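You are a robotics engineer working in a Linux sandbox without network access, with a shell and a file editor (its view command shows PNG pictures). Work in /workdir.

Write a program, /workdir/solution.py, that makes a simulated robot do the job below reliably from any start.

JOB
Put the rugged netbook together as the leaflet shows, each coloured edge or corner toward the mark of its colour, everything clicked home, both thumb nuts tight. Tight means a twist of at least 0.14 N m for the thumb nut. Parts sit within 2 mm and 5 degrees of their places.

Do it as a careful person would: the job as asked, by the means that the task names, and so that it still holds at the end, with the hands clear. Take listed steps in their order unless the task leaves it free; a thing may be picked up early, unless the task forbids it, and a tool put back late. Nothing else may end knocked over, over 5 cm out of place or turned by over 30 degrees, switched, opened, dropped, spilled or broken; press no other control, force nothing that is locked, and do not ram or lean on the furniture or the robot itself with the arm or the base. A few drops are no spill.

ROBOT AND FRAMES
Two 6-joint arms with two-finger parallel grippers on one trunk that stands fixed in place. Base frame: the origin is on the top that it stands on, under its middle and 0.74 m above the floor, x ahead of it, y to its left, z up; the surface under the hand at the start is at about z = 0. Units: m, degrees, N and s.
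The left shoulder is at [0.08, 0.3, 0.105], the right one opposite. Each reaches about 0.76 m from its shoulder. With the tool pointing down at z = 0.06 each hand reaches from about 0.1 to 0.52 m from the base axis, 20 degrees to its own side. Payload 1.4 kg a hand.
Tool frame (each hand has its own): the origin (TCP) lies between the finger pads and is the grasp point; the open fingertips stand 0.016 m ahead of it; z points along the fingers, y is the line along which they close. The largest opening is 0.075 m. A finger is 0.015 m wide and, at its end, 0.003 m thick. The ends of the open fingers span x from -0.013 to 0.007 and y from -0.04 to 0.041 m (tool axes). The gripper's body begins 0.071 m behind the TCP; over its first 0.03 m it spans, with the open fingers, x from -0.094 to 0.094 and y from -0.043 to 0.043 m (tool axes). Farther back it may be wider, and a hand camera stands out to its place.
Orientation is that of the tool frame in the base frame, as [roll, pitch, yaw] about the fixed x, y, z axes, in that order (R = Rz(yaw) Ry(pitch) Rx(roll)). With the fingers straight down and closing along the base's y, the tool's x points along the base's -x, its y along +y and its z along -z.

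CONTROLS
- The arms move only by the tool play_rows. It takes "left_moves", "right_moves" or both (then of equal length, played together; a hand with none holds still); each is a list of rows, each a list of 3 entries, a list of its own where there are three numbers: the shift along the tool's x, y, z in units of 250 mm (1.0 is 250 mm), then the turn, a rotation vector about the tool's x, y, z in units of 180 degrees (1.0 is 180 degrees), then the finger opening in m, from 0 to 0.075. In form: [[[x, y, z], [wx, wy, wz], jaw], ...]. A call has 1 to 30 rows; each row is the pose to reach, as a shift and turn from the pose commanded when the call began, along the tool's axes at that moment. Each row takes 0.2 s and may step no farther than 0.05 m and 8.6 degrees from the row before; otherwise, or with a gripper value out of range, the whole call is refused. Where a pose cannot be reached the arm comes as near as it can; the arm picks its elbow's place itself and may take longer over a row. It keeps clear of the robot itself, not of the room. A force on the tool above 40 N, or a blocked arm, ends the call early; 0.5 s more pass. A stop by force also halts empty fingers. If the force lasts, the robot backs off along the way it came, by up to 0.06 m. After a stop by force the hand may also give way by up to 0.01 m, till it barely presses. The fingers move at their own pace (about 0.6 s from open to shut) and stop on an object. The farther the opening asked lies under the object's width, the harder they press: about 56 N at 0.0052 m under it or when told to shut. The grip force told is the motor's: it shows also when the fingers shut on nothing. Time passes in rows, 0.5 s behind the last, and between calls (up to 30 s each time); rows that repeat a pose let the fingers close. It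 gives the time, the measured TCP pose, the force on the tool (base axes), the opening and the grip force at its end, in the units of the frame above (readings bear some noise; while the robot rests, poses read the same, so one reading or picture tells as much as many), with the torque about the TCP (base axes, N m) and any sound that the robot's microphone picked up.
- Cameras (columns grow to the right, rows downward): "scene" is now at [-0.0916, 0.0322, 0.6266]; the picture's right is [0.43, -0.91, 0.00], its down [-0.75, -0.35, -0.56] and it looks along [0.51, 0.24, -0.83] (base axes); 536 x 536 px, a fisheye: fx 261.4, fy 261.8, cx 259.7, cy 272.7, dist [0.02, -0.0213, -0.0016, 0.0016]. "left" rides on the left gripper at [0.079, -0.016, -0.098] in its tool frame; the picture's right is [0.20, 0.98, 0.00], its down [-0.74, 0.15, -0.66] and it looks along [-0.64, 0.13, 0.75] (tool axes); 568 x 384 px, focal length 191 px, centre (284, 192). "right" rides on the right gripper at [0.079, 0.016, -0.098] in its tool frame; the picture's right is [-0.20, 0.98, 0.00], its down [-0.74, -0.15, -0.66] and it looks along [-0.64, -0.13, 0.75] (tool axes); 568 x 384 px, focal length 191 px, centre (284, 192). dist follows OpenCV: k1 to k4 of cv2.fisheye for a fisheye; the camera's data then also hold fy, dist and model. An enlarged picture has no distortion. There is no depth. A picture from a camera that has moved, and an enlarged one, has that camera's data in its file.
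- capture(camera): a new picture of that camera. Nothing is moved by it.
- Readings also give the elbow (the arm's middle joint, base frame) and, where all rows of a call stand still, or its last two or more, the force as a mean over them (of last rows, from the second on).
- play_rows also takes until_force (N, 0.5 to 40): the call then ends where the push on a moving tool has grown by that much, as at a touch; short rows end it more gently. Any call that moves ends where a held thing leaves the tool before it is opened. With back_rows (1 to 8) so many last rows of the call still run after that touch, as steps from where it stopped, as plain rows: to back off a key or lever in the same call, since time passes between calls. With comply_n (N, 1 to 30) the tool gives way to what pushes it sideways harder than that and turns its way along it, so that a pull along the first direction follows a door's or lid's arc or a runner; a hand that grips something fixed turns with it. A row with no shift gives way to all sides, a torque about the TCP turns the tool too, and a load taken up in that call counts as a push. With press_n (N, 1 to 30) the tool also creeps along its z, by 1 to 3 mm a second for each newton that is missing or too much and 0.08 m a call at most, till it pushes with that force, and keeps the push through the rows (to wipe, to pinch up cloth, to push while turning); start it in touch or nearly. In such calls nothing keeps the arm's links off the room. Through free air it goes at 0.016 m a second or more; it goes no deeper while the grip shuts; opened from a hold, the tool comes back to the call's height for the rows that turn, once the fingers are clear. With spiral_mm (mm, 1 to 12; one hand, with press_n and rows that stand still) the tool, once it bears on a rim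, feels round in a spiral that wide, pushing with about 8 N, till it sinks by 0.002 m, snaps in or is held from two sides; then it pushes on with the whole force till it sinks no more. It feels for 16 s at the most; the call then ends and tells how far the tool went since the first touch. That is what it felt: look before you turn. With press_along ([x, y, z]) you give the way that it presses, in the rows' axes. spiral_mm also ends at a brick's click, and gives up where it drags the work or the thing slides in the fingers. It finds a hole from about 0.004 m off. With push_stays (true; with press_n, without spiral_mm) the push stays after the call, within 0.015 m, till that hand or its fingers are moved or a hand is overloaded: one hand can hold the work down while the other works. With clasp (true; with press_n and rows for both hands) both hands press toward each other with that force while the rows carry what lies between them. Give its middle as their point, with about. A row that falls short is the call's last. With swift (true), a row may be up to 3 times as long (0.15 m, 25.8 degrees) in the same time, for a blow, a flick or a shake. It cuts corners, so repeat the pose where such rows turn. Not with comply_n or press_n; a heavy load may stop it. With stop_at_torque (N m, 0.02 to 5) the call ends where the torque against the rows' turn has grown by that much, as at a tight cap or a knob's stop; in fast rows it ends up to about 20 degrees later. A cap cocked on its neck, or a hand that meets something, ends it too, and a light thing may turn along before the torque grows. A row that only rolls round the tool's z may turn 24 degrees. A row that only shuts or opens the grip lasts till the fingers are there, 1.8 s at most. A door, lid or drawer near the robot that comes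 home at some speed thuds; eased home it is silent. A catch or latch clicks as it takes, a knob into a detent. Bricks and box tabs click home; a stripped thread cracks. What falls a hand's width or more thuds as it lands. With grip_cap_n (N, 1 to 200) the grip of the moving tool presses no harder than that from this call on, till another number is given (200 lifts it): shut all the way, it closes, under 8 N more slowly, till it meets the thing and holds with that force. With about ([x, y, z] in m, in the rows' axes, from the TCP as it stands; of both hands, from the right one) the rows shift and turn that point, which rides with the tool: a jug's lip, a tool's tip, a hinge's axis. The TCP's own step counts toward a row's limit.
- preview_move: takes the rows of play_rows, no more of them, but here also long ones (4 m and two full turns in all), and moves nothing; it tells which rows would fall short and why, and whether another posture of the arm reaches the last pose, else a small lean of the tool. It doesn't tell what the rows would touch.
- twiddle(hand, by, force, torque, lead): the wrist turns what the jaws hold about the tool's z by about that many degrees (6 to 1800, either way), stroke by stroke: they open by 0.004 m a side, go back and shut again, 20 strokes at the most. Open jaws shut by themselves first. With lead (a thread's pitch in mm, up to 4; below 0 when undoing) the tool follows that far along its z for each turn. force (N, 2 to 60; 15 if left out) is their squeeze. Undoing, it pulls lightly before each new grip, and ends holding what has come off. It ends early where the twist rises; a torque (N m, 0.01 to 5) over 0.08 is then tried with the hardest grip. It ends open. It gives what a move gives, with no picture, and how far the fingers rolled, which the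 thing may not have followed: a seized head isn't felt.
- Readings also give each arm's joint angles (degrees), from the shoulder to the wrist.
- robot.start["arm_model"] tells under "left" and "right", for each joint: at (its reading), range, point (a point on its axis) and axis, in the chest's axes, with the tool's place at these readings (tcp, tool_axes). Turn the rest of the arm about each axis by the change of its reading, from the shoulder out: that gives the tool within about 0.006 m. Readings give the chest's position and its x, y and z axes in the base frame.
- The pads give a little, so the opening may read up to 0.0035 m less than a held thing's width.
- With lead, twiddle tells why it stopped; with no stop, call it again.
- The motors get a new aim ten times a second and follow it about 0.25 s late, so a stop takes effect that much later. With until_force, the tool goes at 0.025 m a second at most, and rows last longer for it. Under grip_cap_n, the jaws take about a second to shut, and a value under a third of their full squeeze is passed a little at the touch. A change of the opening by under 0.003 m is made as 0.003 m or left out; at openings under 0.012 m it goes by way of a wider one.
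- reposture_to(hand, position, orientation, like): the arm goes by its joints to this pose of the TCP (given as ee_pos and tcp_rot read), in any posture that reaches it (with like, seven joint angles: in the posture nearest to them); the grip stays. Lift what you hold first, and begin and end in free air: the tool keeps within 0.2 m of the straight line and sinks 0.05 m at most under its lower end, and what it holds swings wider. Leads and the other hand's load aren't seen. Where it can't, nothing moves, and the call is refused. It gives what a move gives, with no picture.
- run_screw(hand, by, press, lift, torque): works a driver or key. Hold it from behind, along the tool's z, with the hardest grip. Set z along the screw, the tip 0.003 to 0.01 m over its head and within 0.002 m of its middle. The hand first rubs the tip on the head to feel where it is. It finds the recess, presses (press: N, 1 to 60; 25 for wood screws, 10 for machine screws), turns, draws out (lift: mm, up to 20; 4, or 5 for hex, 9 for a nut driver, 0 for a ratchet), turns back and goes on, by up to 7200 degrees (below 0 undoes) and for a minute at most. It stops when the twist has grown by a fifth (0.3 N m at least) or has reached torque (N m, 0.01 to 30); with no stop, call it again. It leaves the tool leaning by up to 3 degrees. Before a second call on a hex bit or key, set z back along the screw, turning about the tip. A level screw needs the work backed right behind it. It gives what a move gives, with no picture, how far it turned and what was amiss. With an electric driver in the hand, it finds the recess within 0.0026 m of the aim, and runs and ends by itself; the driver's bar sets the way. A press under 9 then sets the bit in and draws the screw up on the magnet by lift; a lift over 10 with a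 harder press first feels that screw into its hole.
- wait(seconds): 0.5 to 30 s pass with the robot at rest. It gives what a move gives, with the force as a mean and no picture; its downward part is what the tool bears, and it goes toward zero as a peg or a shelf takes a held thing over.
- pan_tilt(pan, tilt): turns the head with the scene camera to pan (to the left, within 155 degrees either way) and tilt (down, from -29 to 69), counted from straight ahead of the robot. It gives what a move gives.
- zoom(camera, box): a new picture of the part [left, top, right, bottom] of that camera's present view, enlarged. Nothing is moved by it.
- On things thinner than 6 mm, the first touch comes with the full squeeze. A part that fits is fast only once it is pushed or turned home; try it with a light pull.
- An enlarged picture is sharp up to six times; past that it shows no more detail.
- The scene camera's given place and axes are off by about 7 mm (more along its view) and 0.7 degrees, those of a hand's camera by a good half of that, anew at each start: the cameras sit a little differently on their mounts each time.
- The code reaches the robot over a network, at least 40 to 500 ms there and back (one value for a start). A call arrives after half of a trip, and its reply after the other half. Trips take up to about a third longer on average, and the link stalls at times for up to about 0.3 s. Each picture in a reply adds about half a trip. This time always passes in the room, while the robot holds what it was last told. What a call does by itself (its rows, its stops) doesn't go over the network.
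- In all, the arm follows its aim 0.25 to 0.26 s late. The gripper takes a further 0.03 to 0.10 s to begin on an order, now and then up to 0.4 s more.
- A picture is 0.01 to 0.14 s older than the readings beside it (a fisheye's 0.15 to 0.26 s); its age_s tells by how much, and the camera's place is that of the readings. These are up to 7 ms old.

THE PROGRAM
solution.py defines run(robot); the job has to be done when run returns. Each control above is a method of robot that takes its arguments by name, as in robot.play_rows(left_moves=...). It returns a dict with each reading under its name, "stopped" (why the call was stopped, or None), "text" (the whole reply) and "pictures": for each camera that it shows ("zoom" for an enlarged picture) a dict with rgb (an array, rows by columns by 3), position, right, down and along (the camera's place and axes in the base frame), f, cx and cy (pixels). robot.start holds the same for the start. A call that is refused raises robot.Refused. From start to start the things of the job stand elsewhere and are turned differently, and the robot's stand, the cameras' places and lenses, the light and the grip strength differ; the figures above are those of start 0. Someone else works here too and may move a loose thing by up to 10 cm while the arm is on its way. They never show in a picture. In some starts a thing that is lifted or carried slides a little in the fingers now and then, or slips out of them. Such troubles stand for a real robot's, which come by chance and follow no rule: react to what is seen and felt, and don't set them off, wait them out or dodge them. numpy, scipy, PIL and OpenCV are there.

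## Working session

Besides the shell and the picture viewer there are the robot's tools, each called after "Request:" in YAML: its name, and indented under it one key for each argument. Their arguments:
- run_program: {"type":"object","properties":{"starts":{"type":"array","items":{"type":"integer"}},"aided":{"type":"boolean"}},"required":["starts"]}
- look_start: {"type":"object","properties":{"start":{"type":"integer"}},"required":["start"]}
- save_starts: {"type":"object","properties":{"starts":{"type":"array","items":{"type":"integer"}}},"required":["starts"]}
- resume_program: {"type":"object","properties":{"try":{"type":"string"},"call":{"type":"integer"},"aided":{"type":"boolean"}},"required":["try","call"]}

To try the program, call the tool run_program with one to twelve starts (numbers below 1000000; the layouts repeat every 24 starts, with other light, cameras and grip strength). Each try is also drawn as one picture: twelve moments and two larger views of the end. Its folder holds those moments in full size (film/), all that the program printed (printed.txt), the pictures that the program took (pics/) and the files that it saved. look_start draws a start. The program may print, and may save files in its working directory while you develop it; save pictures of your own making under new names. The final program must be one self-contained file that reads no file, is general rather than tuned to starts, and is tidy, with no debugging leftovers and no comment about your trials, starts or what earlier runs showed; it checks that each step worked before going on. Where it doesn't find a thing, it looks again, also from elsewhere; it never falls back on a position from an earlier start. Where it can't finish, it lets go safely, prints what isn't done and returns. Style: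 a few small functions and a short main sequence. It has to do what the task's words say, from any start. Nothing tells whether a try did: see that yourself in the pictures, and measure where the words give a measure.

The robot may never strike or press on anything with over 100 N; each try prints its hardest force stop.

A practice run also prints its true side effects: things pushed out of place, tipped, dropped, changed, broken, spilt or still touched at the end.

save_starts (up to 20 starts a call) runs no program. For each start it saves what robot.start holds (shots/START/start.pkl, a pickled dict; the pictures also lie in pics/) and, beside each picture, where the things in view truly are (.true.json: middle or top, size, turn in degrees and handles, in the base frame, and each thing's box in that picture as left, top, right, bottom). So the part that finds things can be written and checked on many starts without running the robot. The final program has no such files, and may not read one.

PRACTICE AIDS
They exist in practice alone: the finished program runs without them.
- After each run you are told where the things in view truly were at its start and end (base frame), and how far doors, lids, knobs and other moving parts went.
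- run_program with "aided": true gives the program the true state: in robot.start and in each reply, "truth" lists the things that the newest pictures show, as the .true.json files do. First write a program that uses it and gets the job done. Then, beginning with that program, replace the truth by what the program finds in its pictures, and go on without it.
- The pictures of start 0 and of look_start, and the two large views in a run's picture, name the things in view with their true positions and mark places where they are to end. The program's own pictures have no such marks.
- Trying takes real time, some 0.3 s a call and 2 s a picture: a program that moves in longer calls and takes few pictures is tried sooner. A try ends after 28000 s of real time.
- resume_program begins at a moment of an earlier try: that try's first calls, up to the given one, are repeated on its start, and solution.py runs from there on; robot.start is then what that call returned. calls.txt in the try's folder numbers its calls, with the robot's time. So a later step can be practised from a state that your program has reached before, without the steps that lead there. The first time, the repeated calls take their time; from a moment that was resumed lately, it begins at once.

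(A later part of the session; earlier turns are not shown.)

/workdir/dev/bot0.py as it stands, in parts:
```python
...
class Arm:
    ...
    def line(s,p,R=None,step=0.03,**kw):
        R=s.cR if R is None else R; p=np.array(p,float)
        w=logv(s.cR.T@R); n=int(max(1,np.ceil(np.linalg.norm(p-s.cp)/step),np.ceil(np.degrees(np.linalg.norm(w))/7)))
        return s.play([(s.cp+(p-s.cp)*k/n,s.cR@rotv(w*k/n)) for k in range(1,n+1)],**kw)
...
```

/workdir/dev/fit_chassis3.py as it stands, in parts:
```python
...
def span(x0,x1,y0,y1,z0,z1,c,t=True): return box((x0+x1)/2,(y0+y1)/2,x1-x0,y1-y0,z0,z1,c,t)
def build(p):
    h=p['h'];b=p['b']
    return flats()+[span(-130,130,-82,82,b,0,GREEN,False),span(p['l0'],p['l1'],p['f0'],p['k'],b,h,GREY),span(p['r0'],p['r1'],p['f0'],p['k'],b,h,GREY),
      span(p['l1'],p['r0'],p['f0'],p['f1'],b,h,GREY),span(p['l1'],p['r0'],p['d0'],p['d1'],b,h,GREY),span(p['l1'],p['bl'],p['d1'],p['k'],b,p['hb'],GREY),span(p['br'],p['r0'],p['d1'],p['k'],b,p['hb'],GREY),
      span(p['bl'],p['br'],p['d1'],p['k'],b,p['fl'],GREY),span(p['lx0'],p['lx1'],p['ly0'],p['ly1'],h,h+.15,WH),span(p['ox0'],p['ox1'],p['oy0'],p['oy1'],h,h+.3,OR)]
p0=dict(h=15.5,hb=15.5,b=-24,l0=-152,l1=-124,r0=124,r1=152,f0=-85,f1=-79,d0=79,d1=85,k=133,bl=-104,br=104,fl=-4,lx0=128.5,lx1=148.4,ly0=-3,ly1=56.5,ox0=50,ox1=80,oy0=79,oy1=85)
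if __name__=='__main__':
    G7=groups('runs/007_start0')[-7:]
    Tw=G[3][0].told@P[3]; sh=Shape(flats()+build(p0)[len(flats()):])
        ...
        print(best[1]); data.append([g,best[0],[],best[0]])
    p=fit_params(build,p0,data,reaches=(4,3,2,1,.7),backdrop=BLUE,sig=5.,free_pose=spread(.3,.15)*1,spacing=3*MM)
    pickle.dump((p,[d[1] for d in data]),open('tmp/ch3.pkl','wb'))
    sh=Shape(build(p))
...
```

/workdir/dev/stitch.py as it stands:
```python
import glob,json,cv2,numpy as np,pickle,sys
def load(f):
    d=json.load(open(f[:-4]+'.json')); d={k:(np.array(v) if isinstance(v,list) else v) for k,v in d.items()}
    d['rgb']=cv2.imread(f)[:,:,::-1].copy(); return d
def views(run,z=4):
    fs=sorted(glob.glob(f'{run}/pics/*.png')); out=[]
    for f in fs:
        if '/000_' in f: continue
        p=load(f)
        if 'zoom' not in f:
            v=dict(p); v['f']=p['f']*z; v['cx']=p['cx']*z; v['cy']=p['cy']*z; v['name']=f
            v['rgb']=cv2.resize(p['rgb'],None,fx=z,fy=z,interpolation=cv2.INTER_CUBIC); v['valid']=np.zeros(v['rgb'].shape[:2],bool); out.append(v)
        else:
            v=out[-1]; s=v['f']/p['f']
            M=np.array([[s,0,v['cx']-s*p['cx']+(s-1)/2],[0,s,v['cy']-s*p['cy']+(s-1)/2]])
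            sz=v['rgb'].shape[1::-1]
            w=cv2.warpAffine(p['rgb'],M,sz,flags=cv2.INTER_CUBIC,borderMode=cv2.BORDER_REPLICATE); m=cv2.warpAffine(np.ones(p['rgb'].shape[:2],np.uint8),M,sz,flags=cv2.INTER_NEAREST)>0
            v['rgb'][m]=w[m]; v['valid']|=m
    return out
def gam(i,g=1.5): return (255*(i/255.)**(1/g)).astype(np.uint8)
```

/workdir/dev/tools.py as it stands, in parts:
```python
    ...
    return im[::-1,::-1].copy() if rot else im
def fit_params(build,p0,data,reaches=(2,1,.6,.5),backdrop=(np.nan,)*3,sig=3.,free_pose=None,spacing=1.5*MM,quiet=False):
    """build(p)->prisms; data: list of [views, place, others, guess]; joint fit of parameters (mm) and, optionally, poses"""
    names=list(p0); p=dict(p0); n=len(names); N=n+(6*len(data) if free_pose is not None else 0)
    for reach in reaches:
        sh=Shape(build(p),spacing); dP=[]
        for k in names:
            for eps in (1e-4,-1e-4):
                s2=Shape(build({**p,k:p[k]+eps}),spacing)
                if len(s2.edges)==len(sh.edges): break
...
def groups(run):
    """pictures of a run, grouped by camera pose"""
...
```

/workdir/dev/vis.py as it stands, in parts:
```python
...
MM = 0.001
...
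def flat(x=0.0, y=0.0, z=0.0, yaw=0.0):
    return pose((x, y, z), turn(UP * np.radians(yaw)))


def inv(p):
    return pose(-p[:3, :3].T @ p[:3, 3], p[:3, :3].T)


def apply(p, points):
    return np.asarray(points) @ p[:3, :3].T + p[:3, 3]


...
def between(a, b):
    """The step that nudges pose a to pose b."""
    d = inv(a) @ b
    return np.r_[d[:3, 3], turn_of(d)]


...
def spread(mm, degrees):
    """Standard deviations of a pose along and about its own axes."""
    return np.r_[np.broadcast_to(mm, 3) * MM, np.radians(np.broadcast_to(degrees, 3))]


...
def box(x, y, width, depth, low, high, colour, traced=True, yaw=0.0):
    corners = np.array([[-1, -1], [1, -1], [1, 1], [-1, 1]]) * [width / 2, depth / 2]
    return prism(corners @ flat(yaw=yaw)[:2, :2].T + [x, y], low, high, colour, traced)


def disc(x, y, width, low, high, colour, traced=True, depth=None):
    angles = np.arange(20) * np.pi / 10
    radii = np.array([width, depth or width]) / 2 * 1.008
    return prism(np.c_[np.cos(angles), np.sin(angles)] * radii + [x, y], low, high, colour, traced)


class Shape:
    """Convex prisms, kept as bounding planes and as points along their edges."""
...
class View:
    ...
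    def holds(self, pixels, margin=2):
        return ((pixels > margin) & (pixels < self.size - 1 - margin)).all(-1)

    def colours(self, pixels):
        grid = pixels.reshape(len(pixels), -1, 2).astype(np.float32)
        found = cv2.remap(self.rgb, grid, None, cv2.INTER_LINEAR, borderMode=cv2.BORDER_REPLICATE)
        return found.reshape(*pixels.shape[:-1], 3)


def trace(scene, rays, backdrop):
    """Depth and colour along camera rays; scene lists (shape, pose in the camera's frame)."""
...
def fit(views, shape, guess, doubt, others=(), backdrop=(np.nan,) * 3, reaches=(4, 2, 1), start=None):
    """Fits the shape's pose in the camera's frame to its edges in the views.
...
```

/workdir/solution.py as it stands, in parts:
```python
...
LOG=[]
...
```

View /workdir/tmp/m0.png

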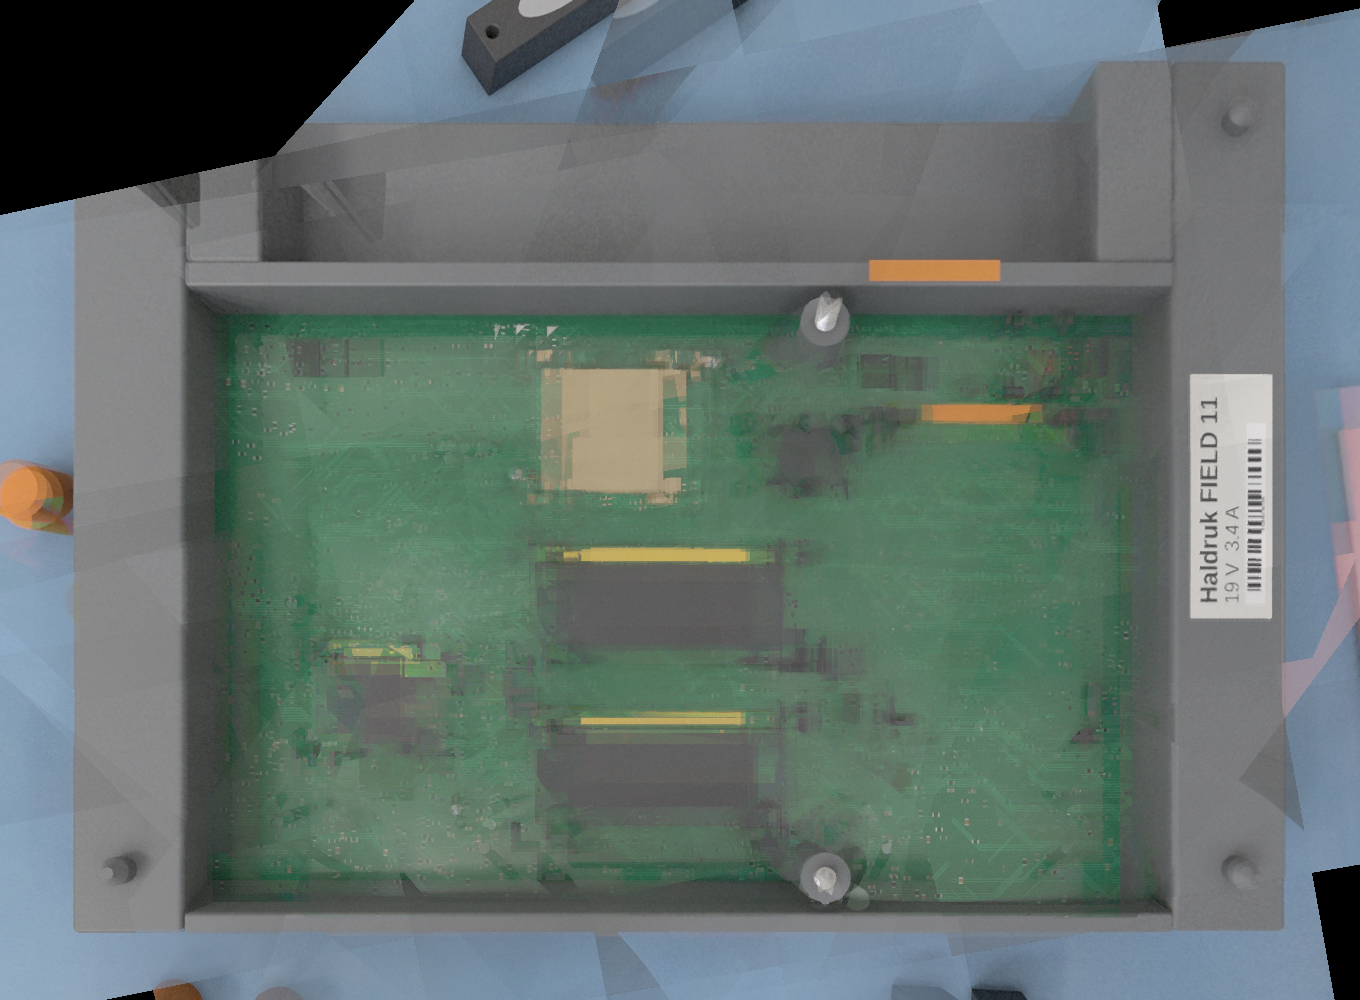

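```bash
cd /workdir; sed -i 's/spacing=3\*MM/spacing=3.0137*MM/; s/f0=-85,f1=-79,d0=79,d1=85,k=133/f0=-82.7,f1=-78.8,d0=79,d1=84.5,k=134.3/; s/l0=-152,l1=-124,r0=124,r1=152/l0=-151,l1=-123.6,r0=123.6,r1=151/; s/ox0=50,ox1=80,oy0=79,oy1=85/ox0=47.3,ox1=80,oy0=80,oy1=85/;s/ly0=-3/ly0=-4.3/' dev/fit_chassis3.py; sed -i 's/spacing=1.5\*MM,quiet/spacing=1.0137*MM,quiet/' dev/tools.py; time python3 dev/fit_chassis3.py | tail -1
cat > dev/fit_chassis4.py <<'EOF'
from fit_chassis3 import *
p,PP=pickle.load(open('tmp/ch3.pkl','rb'))
G7=groups('runs/007_start0')[-7:]
data=[[g[1:],q,[],q] for g,q in zip(G+G7,PP)]
base=[b[:4]+(False,) for b in build(p)]
NAN=(np.nan,)*3
def L(x,y,sx,sy,lx,ly,t,h,c):
    return [span(*sorted((x+sx*t,x-sx*lx)),*sorted((y,y+sy*t)),0,h,c),span(*sorted((x+sx*t,x)),*sorted((y+sy*t,y-sy*ly)),0,h,c)]
def nest(name,x,y,w,d,lx,ly,h,c=DARK):
    print(name,end=': ')
    fit_params(lambda q:base+[b for sx in (-1,1) for sy in (-1,1) for b in L(q['x']+sx*q['w']/2,q['y']+sy*q['d']/2,sx,sy,q['lx'],q['ly'],q['t'],q['h'],c)],dict(x=x,y=y,w=w,d=d,lx=lx,ly=ly,t=2.5,h=h),data,reaches=(1,.7,.5,.4),sig=1.)
nest('cpu',-16.56,46.47,36,36,4.5,4.5,4.5,TAN)
nest('m1',-4.33,-1.2,68.6,31,5,5,4.5);nest('m2',-4.33,-46.05,68.6,31,5,5,4.5);nest('w',-81.75,-26.75,31,28,4.5,4,4.5)
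nest('disk',81.3,10,55,79,10,10,4.5);nest('inlet',94.3,67,15,17,3,3,4.5)
for n,x,y in (('stud',36.3,70),('stud',36.3,-70)):
    print(n,end=': ');fit_params(lambda q:base+[disc(q['x'],q['y'],q['w'],0,q['h'],GREY),disc(q['x'],q['y'],q['w2'],q['h'],q['h2'],(160,160,160))],dict(x=x,y=y,w=12.3,h=15.5,w2=4.5,h2=27),data,reaches=(2,1,.7,.5))
for x in (-139.5,139.5):
  for y in (-68,120):
    print('peg',end=': ');fit_params(lambda q:base+[disc(q['x'],q['y'],q['w'],p['h'],q['h'],(40,40,40))],dict(x=x,y=y,w=7,h=19.5),data,reaches=(1.5,1,.7,.5),sig=1.5)
for n,x,y,h in (('fan',-58.3,41.7,6),('fan',-101,-1.2,6),('sp',-104.1,-56.2,6),('sp',-55.3,-56.2,6),('sp',54.9,-56.2,6),('sp',103.8,-56.2,6),('hs',-41,32.5,14),('hs',8,60.5,14)):
    print(n,end=': ');fit_params(lambda q:base+[disc(q['x'],q['y'],q['w'],q['h']-2.1,q['h']-1.4,(170,170,170))],dict(x=x,y=y,w=2.8,h=h+.4),data,reaches=(1.5,1,.7,.5),sig=dict(x=1,y=1,w=.2,h=2))
EOF
time python3 dev/fit_chassis4.py
```

```text
h=14.98 hb=14.65(±0.2) b=-21.00(±0.2) l0=-152.23 l1=-124.90 r0=123.68 r1=151.87 f0=-83.62 f1=-78.89 d0=79.11 d1=84.89 k=135.24 bl=-105.78 br=105.00 fl=-3.06 lx0=128.05 lx1=148.57 ly0=-4.45 ly1=56.87 ox0=47.53 ox1=80.24 oy0=80.12 oy1=85.42 | share 0.84 n 22684
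cpu: x=-16.53 y=46.52 w=36.32 d=36.32 lx=4.18 ly=4.18 t=2.57 h=4.51 | share 0.79 n 1965
m1: x=-4.31 y=-1.31 w=69.44 d=31.16 lx=5.11 ly=5.11 t=2.57 h=5.25 | share 0.78 n 2253
m2: x=-4.31 y=-46.11 w=69.37 d=31.11 lx=5.08 ly=5.09 t=2.58 h=4.07 | share 0.66 n 1700
w: x=-81.72 y=-26.73 w=31.18 d=28.12 lx=4.09 ly=4.08 t=2.56 h=5.02 | share 0.79 n 1354
disk: x=81.18 y=9.89 w=55.49 d=77.88 lx=10.35 ly=9.15 t=2.58 h=4.37 | share 0.46 n 2524
inlet: x=93.40 y=66.85 w=14.88 d=16.96 lx=2.58 ly=2.59 t=2.55 h=4.05 | share 0.67 n 1412
stud: x=36.41 y=69.96 w=12.29 h=15.37 w2=5.12 h2=25.43 | share 0.72 n 794
stud: x=36.40 y=-69.54 w=12.32 h=15.43 w2=5.13 h2=25.53 | share 0.62 n 558
peg: x=-139.73(±0.2) y=-67.51 w=7.09(±0.2) h=18.63(±0.4) | share 0.83 n 36
peg: x=-139.50(±0.2) y=119.52(±0.2) w=7.12(±0.3) h=18.90(±0.5) | share 0.62 n 126
peg: x=139.17 y=-67.56 w=7.05(±0.2) h=18.82(±0.3) | share 0.73 n 67
peg: x=139.16(±0.2) y=119.76(±0.2) w=6.81(±0.2) h=18.59(±0.2) | share 0.58 n 179
fan: x=-58.13 y=41.33 w=2.81 h=7.15 | share 0.75 n 285
fan: x=-100.78 y=-1.38 w=2.80 h=7.31(±0.2) | share 0.73 n 159
sp: x=-104.04 y=-56.17 w=2.82 h=8.10(±0.2) | share 0.61 n 119
sp: x=-55.25 y=-56.19 w=2.80 h=7.96 | share 0.62 n 189
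sp: x=54.86 y=-56.27 w=2.80 h=7.81 | share 0.56 n 170
sp: x=103.39 y=-56.34 w=2.81 h=8.12(±0.2) | share 0.57 n 95
hs: x=-40.82 y=32.22 w=3.05 h=14.85 | share 0.72 n 288
hs: x=7.98 y=60.73 w=2.80 h=14.43 | share 0.75 n 254
real	0m21.683s
user	0m32.723s
sys	0m0.570s

real	0m12.879s
user	0m15.168s
sys	0m0.504s
```

View /workdir/tmp/m0.png

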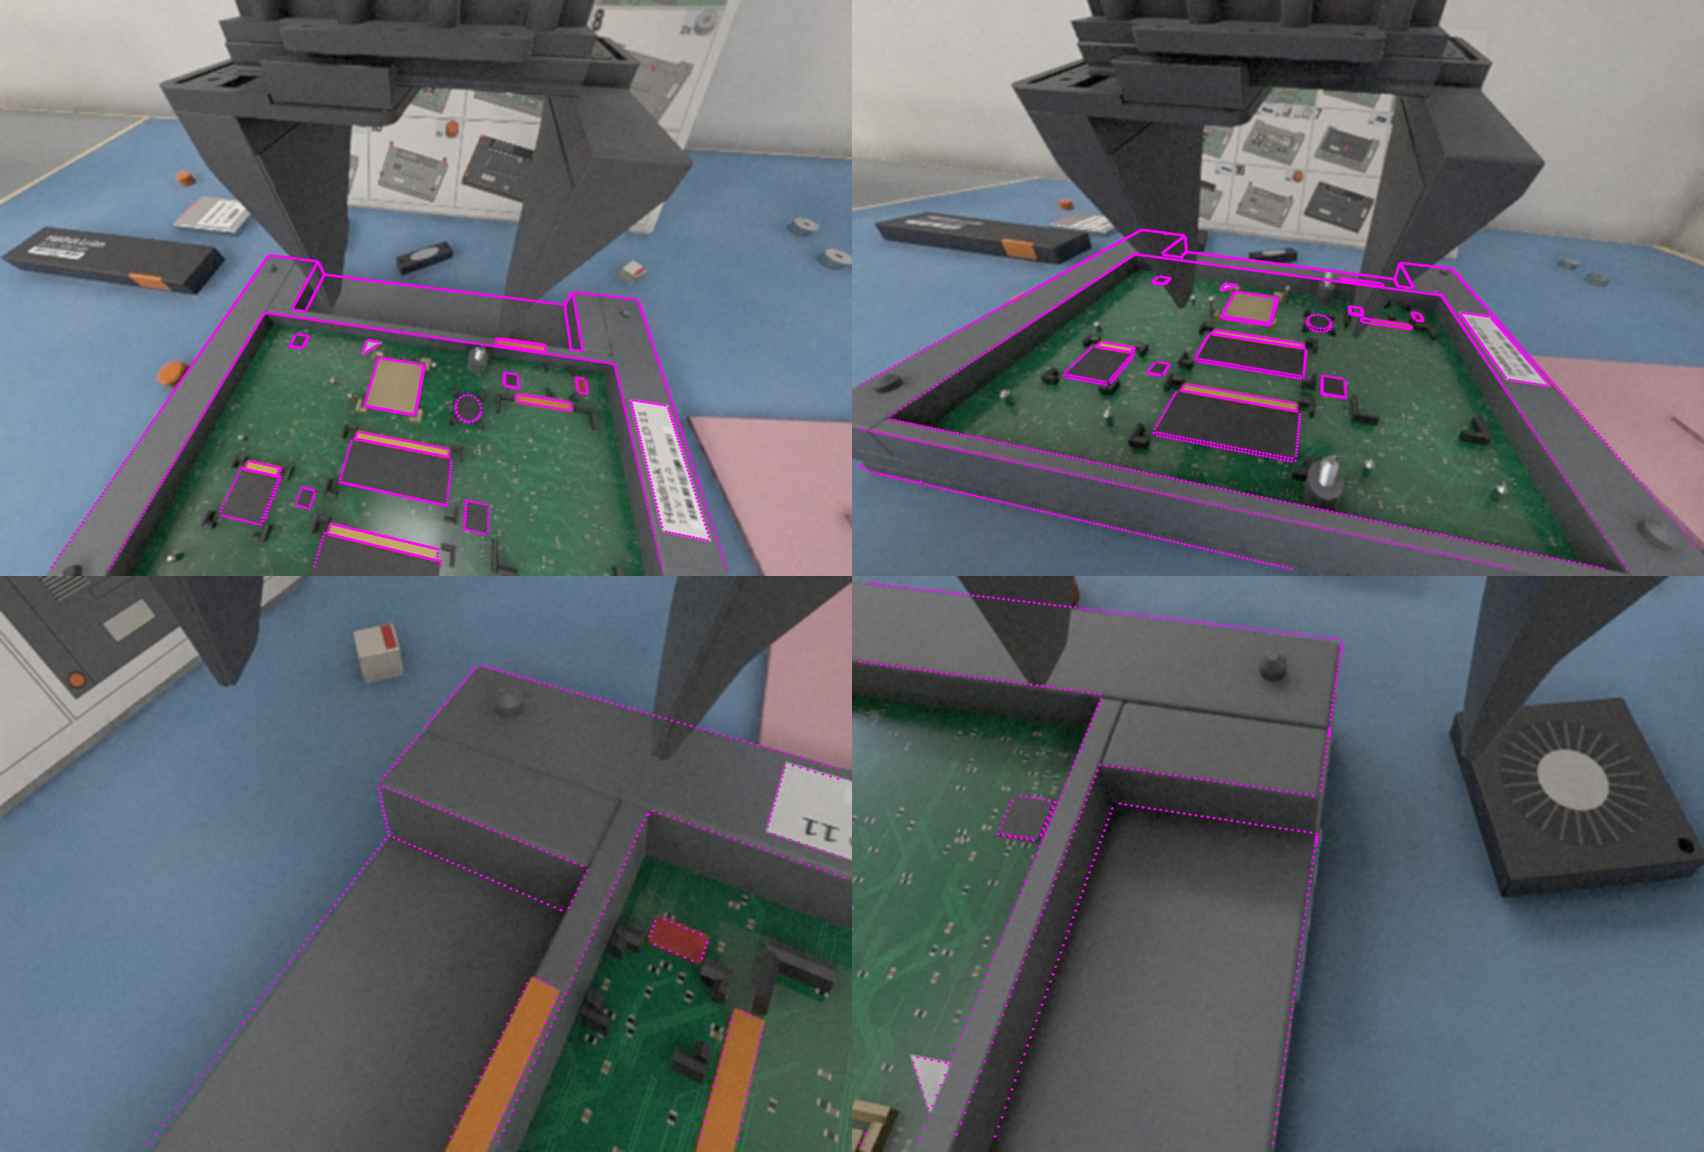

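```bash
cd /workdir; python3 - <<'EOF'
import pickle, numpy as np, cv2
ims=[]
for s in range(20):
    st=pickle.load(open(f'shots/{s}/start.pkl','rb')); out=[]
    for c in ('scene','left','right'):
        p=st['pictures'][c]; a=p['rgb'].reshape(-1,3).astype(float)+2
        m=(np.log(a[:,2]/a[:,0])>0.45)&(a[:,2]>50)
        b=np.median(a[m],0)
        pk=(np.log(a[:,0]/a[:,1])>0.2)&(abs(np.log(a[:,2]/a[:,1]))<0.2)&(a[:,0]>70)
        q=np.median(a[pk],0) if pk.sum()>300 else np.ones(3)
        out.append(f"{c[0]} f{p['f']:.0f} blue {b[1]:.0f} {np.log(b[0]/b[1]):.2f} {np.log(b[2]/b[1]):.2f}"+(f" pink {q[1]:.0f} {np.log(q[0]/q[1]):.2f} {np.log(q[2]/q[1]):.2f}" if c!='left' else ''))
    print(s,' | '.join(out),np.round(st['pictures']['scene']['position'],2))
    if s>=8: ims.append(cv2.resize(st['pictures']['left']['rgb'][::-1,::-1,::-1],None,fx=.7,fy=.7,interpolation=cv2.INTER_AREA))
cv2.imwrite('tmp/m0.png',np.vstack([np.hstack(ims[i:i+4]) for i in (0,4,8)]))
EOF
```

```text
0 s f261 blue 78 -0.35 0.27 pink 84 0.29 0.02 | l f191 blue 96 -0.30 0.25 | r f191 blue 84 -0.32 0.23 pink 103 0.34 0.05 [-0.09  0.03  0.63]
1 s f261 blue 103 -0.30 0.22 pink 107 0.32 -0.03 | l f191 blue 115 -0.34 0.22 | r f191 blue 114 -0.34 0.22 pink 139 0.30 0.05 [-0.1   0.02  0.62]
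2 s f261 blue 103 -0.36 0.23 pink 110 0.31 0.04 | l f191 blue 106 -0.31 0.20 | r f191 blue 97 -0.34 0.19 pink 1 0.00 0.00 [-0.1   0.04  0.63]
3 s f261 blue 78 -0.35 0.25 pink 82 0.31 0.05 | l f191 blue 104 -0.41 0.28 | r f191 blue 80 -0.36 0.26 pink 101 0.31 0.07 [-0.08  0.01  0.63]
4 s f261 blue 93 -0.34 0.28 pink 88 0.25 -0.10 | l f191 blue 92 -0.33 0.27 | r f191 blue 68 -0.35 0.27 pink 91 0.33 0.08 [-0.09  0.01  0.62]
5 s f261 blue 84 -0.27 0.21 pink 89 0.36 -0.02 | l f191 blue 98 -0.27 0.21 | r f191 blue 78 -0.31 0.23 pink 97 0.35 0.04 [-0.08  0.01  0.64]
6 s f261 blue 87 -0.32 0.23 pink 81 0.30 -0.01 | l f191 blue 116 -0.29 0.22 | r f191 blue 90 -0.37 0.24 pink 101 0.30 0.06 [-0.08 -0.01  0.64]
7 s f261 blue 87 -0.31 0.24 pink 91 0.33 0.03 | l f191 blue 100 -0.26 0.22 | r f191 blue 91 -0.28 0.23 pink 110 0.37 0.03 [-0.07  0.03  0.65]
8 s f261 blue 89 -0.33 0.25 pink 94 0.33 0.03 | l f191 blue 109 -0.36 0.28 | r f191 blue 80 -0.30 0.23 pink 101 0.36 0.04 [-0.09  0.04  0.63]
9 s f261 blue 78 -0.33 0.30 pink 82 0.30 0.07 | l f191 blue 117 -0.36 0.27 | r f191 blue 96 -0.34 0.28 pink 115 0.32 0.09 [-0.07  0.02  0.64]
10 s f261 blue 98 -0.29 0.19 pink 105 0.32 -0.05 | l f191 blue 169 -0.33 0.19 | r f191 blue 74 -0.32 0.21 pink 95 0.35 0.01 [-0.09  0.04  0.63]
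11 s f261 blue 101 -0.30 0.24 pink 103 0.36 0.04 | l f191 blue 130 -0.33 0.24 | r f191 blue 99 -0.35 0.27 pink 124 0.29 0.08 [-0.07  0.02  0.66]
12 s f261 blue 91 -0.34 0.23 pink 94 0.32 0.04 | l f191 blue 105 -0.30 0.21 | r f191 blue 95 -0.31 0.22 pink 113 0.35 0.03 [-0.08  0.03  0.64]
13 s f261 blue 82 -0.36 0.30 pink 84 0.30 0.11 | l f191 blue 104 -0.31 0.25 | r f191 blue 100 -0.34 0.25 pink 109 0.33 0.07 [-0.07  0.04  0.65]
14 s f261 blue 92 -0.33 0.27 pink 98 0.29 -0.01 | l f191 blue 113 -0.35 0.26 | r f191 blue 107 -0.30 0.24 pink 135 0.34 0.06 [-0.08  0.04  0.65]
15 s f261 blue 93 -0.34 0.25 pink 95 0.32 0.05 | l f191 blue 106 -0.39 0.27 | r f191 blue 84 -0.37 0.25 pink 110 0.30 0.07 [-0.07  0.01  0.65]
16 s f261 blue 94 -0.28 0.20 pink 102 0.34 -0.05 | l f191 blue 123 -0.32 0.21 | r f191 blue 92 -0.32 0.22 pink 118 0.33 0.04 [-0.1   0.03  0.62]
17 s f261 blue 119 -0.29 0.20 pink 135 0.34 -0.02 | l f191 blue 140 -0.31 0.19 | r f191 blue 118 -0.30 0.20 pink 141 0.33 0.01 [-0.11  0.05  0.62]
18 s f261 blue 98 -0.32 0.26 pink 102 0.26 -0.08 | l f191 blue 116 -0.32 0.25 | r f191 blue 84 -0.30 0.27 pink 107 0.36 0.09 [-0.09  0.03  0.62]
19 s f261 blue 101 -0.38 0.30 pink 105 0.29 0.10 | l f191 blue 115 -0.38 0.30 | r f191 blue 113 -0.31 0.28 pink 135 0.34 0.09 [-0.11  0.04  0.62]
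```

View /workdir/tmp/m0.png

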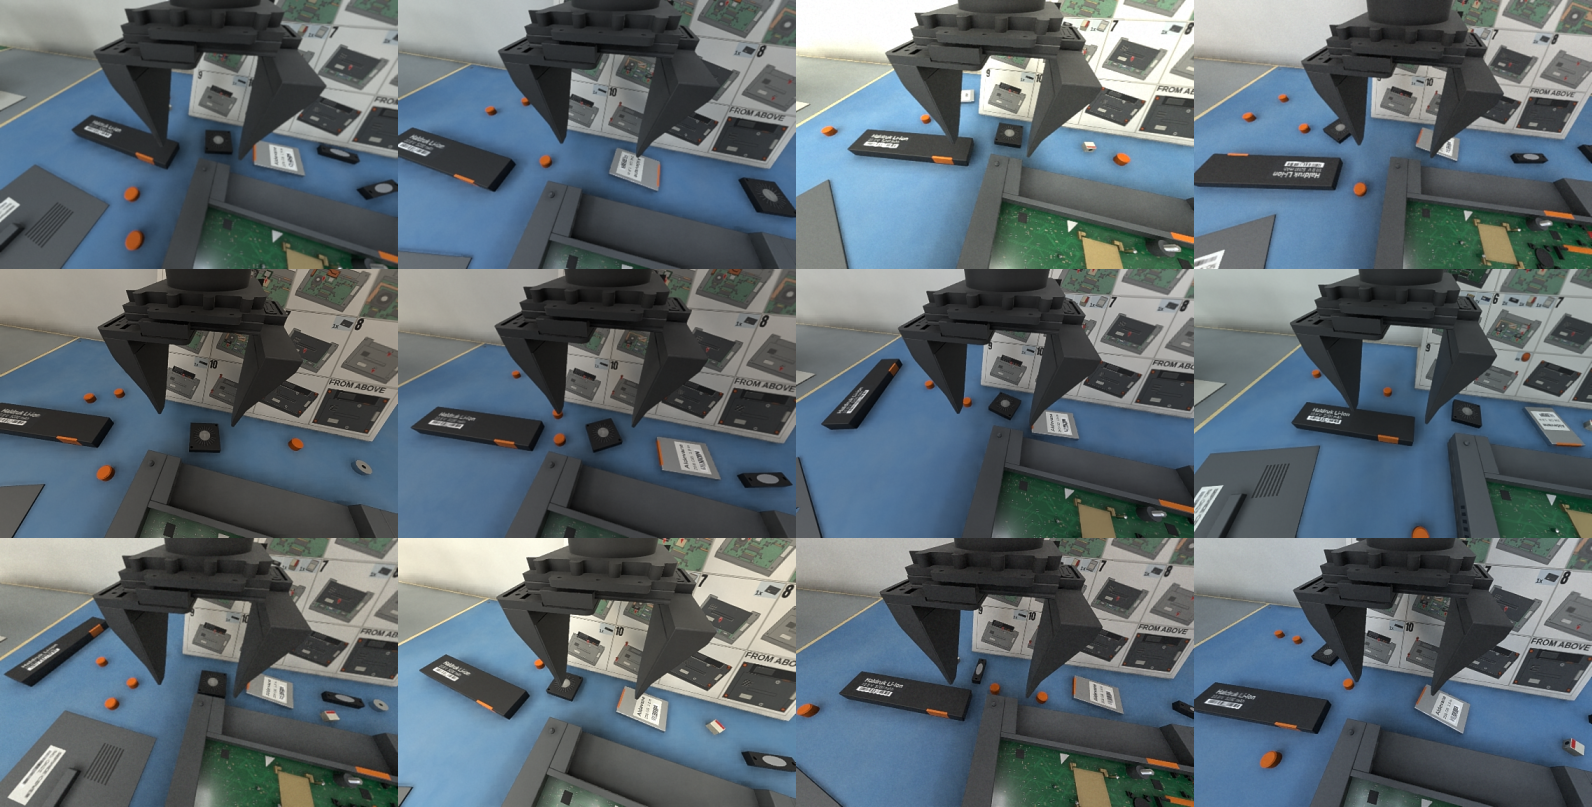

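```bash
cd /workdir; cat >> dev/vis.py <<'EOF'


# ---------------------------------------------------------------- searching for a shape on the bench

BLUE, PINK = (68, 95, 122), (160, 115, 121)


def tones(rgb):
    """Two measures of hue and one of brightness, all zero for the blue bench mat."""
    red, green, blue = np.moveaxis(np.log((np.asarray(rgb, np.float32) + 8) / (np.array(BLUE, np.float32) + 8)), -1, 0)
    return np.stack([red - green, blue - green, 0.1 * (red + 2 * green + blue)], -1)


def contrast(rgb, valid):
    """How each pixel differs from the mat that it lies on, be it the blue or the pink one."""
    found = tones(rgb)
    blue = valid & (np.linalg.norm(found[..., :2], axis=-1) < 0.16)
    pink = valid & (np.linalg.norm((found - tones(PINK))[..., :2], axis=-1) < 0.13)
    if blue.sum() > 0.3 * pink.sum() and blue.any():
        found -= np.median(found[blue], 0)
    elif pink.any():
        found -= np.median(found[pink], 0) - tones(PINK)
    found *= 1 - np.exp(-(np.linalg.norm((found - tones(PINK))[..., :2], axis=-1, keepdims=True) / 0.14) ** 4)
    return found * valid[..., None]


def plane_grid(place, half, step, height):
    """A grid of points at the given height over a pose; rows run along its y, columns along its x."""
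    count = np.ceil(np.broadcast_to(half, 2) / step).astype(int)
    x, y = np.meshgrid(np.arange(-count[0], count[0] + 1) * step, np.arange(-count[1], count[1] + 1) * step)
    return apply(place, np.stack([x, y, np.full(x.shape, height)], -1))


def rectify(views, grid, others=()):
    """The contrast that the views show at the grid's points, and where they show it."""
    rgb, valid = np.zeros(grid.shape, np.float32), np.zeros(grid.shape[:2], bool)
    found = rgb.copy()
    for view in views:
        pixels = view.pixels(grid)
        shown = view.holds(pixels) & (grid[..., 2] > 0.01)
        if others:
            sparse = grid[::3, ::3]
            clear = trace(others, sparse.reshape(-1, 3), BLUE)[0].reshape(sparse.shape[:2]) > 1
            shown &= cv2.resize(cv2.erode(clear.astype(np.uint8), None), shown.shape[::-1]) > 0
        found[shown], valid = contrast(view.colours(pixels), shown)[shown], valid | shown
    return found, valid


def likeness(found, valid, shape, place, grid, margin):
    """For each shift over the rectified picture: how much it looks like the shape does from the camera."""
    depth, colour = trace([(shape, place)], grid.reshape(-1, 3), BLUE)
    body = np.isfinite(depth).reshape(grid.shape[:2]).astype(np.uint8)
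    mask = cv2.dilate(body, cv2.getStructuringElement(cv2.MORPH_ELLIPSE, (2 * margin + 1,) * 2)).astype(np.float32)
    wanted = cv2.GaussianBlur(tones(colour).reshape(grid.shape), (0, 0), 0.7) * mask[..., None]
    power = (wanted ** 2).sum(2)
    seen = cv2.matchTemplate(valid.astype(np.float32), power, cv2.TM_CCORR)
    energy = cv2.matchTemplate((found ** 2).sum(2), mask, cv2.TM_CCORR)
    agreement = cv2.matchTemplate(found, wanted, cv2.TM_CCORR)
    return 2 * agreement / (energy + seen + 0.25 * (power.sum() - seen) + 1e-6)


def search(views, shape, guess, radius, yaws, others=()):
    """The best of the shape's poses that lie level with the guess, within radius of it: (likeness, pose)."""
    extent = np.linalg.norm(shape.corners[:, :2], axis=1).max()
    step, top = max(extent / 40, 0.5 * MM, radius / 120), shape.corners[:, 2].max()
    margin = int(round(3 * MM / step)) + 1
    grid = plane_grid(guess, extent + 0.7 * top + margin * step, step, top)
    found, valid = rectify(views, plane_grid(guess, (len(grid) // 2 + int(radius / step) - 0.1) * step, step, top), others)
    best = -1.0, guess
    for yaw in yaws:
        scores = likeness(found, valid, shape, guess @ flat(yaw=yaw), grid, margin)
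        row, column = np.unravel_index(scores.argmax(), scores.shape)
        if scores[row, column] > best[0]:
            best = scores[row, column], guess @ flat((column - len(scores) // 2) * step, (row - len(scores) // 2) * step, 0, yaw)
    return best
EOF
cat > dev/fit_parts.py <<'EOF'
from tools import *
G=groups('runs/007_start0'); LOG=json.load(open('runs/007_start0/log.json'))
GREEN=(40,90,55);DARK=(42,42,44);YEL=(170,140,35);OR=(190,95,25);RED=(160,35,40);WH=(190,190,188);GREY=(78,79,82);STEEL=(130,130,130);COPPER=(150,85,40);NAVY=(35,62,115);PURPLE=(62,40,95);CREAM=(160,157,145)
def span(x0,x1,y0,y1,z0,z1,c,t=True): return box((x0+x1)/2,(y0+y1)/2,x1-x0,y1-y0,z0,z1,c,t)
TR=dict(cpu=(0.176,-0.091,.012,7),fan=(0.487,0.285,0,106),sink=(0.374,-0.286,0.004,82),disk=(0.499,0.421,0,0),inlet=(0.479,-0.025,0,-136),speaker=(0.139,0.057,0,-3),cover=(0.15,0.533,0,-101),clip=(0.215,-0.272,.012,7),mem=(0.245,-0.102,.012,-83),wlan=(0.185,-0.16,.012,-83),cell=(0.193,-0.22,.012,-83),battery=(0.416,0.479,0,-90),foot=(0.32,0.336,0,0),nut=(0.527,-0.218,0,-83))
ROUGH=dict(cpu=[box(0,0,35,35,0,1.6,GREEN),box(0,0,24,24,1.6,3.4,STEEL)],fan=[box(0,0,50,50,0,11,DARK),disc(0,0,17,11,11.1,STEEL)],disk=[box(0,0,54,78,0,8,WH)],inlet=[box(0,0,14,16,0,12,CREAM),box(5,0,4,15,12,12.2,RED)],speaker=[box(0,0,56,16,0,12,DARK),disc(0,0,30,12,12.1,STEEL,depth=12)],cover=[box(0,0,250,164,0,2,GREY),box(0,0,120,10,2,12,GREY)],clip=[box(0,0,66,10,0,3,STEEL)],mem=[box(0,0,67.6,30,0,1.6,NAVY),box(0,13,64,4,1.6,1.8,YEL)],wlan=[box(0,0,30,26.8,0,1.6,PURPLE),box(0,11.4,27,4,1.6,1.8,YEL),box(0,-1,24,19,1.6,3,WH)],cell=[disc(0,0,20,0,3.2,STEEL)],battery=[box(0,0,206,48,0,20,DARK)],foot=[disc(0,0,18,0,12,OR)],nut=[disc(0,0,20,0,10,STEEL)],sink=[box(39,17,56,36,3,5,COPPER),span(-60,15,26,34,5,7,COPPER),span(-66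,-56,-35,10,0,10,COPPER)])
def datafor(name,shape,off=np.eye(4)):
    data=[]
    for g,l in zip(G,LOG):
        if l[0]!=name: continue
        guess=inv(g[0].told)@flat(*TR[name])@off
        s,p=search(g,shape,guess,.02,np.arange(-6,7,2))
        bk=PINK if TR[name][2]>.01 else BLUE
        p2,sh,_=fit(g[1:],shape,p,spread(8,[2,2,5]),backdrop=bk,reaches=(3,2,1,.7))
        print(name,'like %.2f share %.2f'%(s,sh),np.round(between(guess,p2)*np.r_[1e3,1e3,1e3,57,57,57],1))
        data.append([g[1:],p2,[],p2])
    return data
def rect(v,place,z,half,res):
    grid=plane_grid(place,np.array(half)*MM,res*MM,z*MM); im=gam(np.clip(v.colours(v.pixels(grid)),0,255),1.6)[::-1,:,::-1].copy()
    h,w=im.shape[:2]; st=5 if half[0]<45 else 10 if half[0]<90 else 20
    for k in range(-200,201,st):
        u=int(w//2+k/res); vv=int(h//2-k/res); cv2.line(im,(u,0),(u,5),(0,255,255)); cv2.line(im,(0,vv),(5,vv),(0,255,255))
        if k%(2*st)==0: cv2.putText(im,str(k),(u-8,16),0,.35,(0,255,255)); cv2.putText(im,str(k),(7,vv+3),0,.35,(0,255,255))
    return im
if __name__=='__main__':
    M=np.zeros((1000,1600,3),np.uint8)
    for name,k,z,half,res,(u,v) in (('sink',0,6,(75,45),.2,(0,0)),('cover',0,2,(135,90),.4,(760,0)),('battery',2,20,(110,30),.3,(0,460)),('cpu',2,1.6,(20,20),.15,(0,670)),('wlan',0,1.6,(20,20),.15,(270,670)),('mem',0,1.6,(38,20),.15,(540,670)),('disk',0,8,(32,44),.2,(1050,460))):
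        d=datafor(name,Shape(ROUGH[name]))
        im=rect(d[k][0][0],d[k][1],z,half,res); M[v:v+im.shape[0],u:u+im.shape[1]]=im
    cv2.imwrite('tmp/m0.png',M)
EOF
time python3 dev/fit_parts.py
```

```text
sink like 0.92 share 0.47 [-1.2 -2.8  0.5 -2.  -3.  -0.2]
sink like 0.91 share 0.48 [ 3.4 -6.5  3.2 -1.6  0.8 -0.1]
sink like 0.91 share 0.40 [ 4.8 -0.1  4.  -0.2 -1.1 -0.1]
cover like 0.93 share 0.50 [-4.1 -1.1  2.3 -1.  -0.2  1.6]
cover like 0.88 share 0.60 [ 0.8 -0.4  0.5 -1.  -0.6  1.8]
cover like 0.89 share 0.50 [ 3.2 -2.2  1.3  0.2 -0.3  1.2]
battery like 0.88 share 0.86 [ 2.1 -4.8  2.2 -0.8 -0.6  0.9]
battery like 0.89 share 0.85 [ 1.2 -6.2  4.4 -1.8 -0.3  0.8]
battery like 0.88 share 0.78 [-4.2 -0.4  5.1 -0.8  0.   0.8]
cpu like 0.89 share 0.76 [-4.3 12.3  1.1  1.1  1.8  1.2]
cpu like 0.90 share 0.59 [-3.2  6.2  0.3  1.2 -1.1  0.4]
cpu like 0.89 share 0.74 [-6.3  5.7  3.1  0.6  1.2  0.8]
wlan like 0.95 share 0.70 [-5.1 -5.4  0.9 -2.   1.7  0.9]
wlan like 0.95 share 0.53 [-7.1 -2.1 -1.7 -0.6  1.8  1. ]
wlan like 0.92 share 0.53 [-11.3  -3.2   1.2  -0.    1.    1.6]
mem like 0.71 share 0.69 [-3.9 -5.4  1.9 -2.3  1.1  0.4]
mem like 0.69 share 0.74 [-6.3 -1.3 -3.1 -0.9  1.3  0.9]
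mem like 0.68 share 0.88 [-12.9  -2.   -0.    1.4   3.3   1.3]
disk like 0.90 share 0.62 [ 7.9  0.1 -4.1  0.2 -0.   1.3]
disk like 0.88 share 0.53 [-0.7  7.1 -4.  -0.4  0.8  1.2]
disk like 0.91 share 0.79 [-4.6 -5.2  6.7 -0.2  0.8  1.2]
real	0m5.326s
user	0m5.652s
sys	0m0.381s
```

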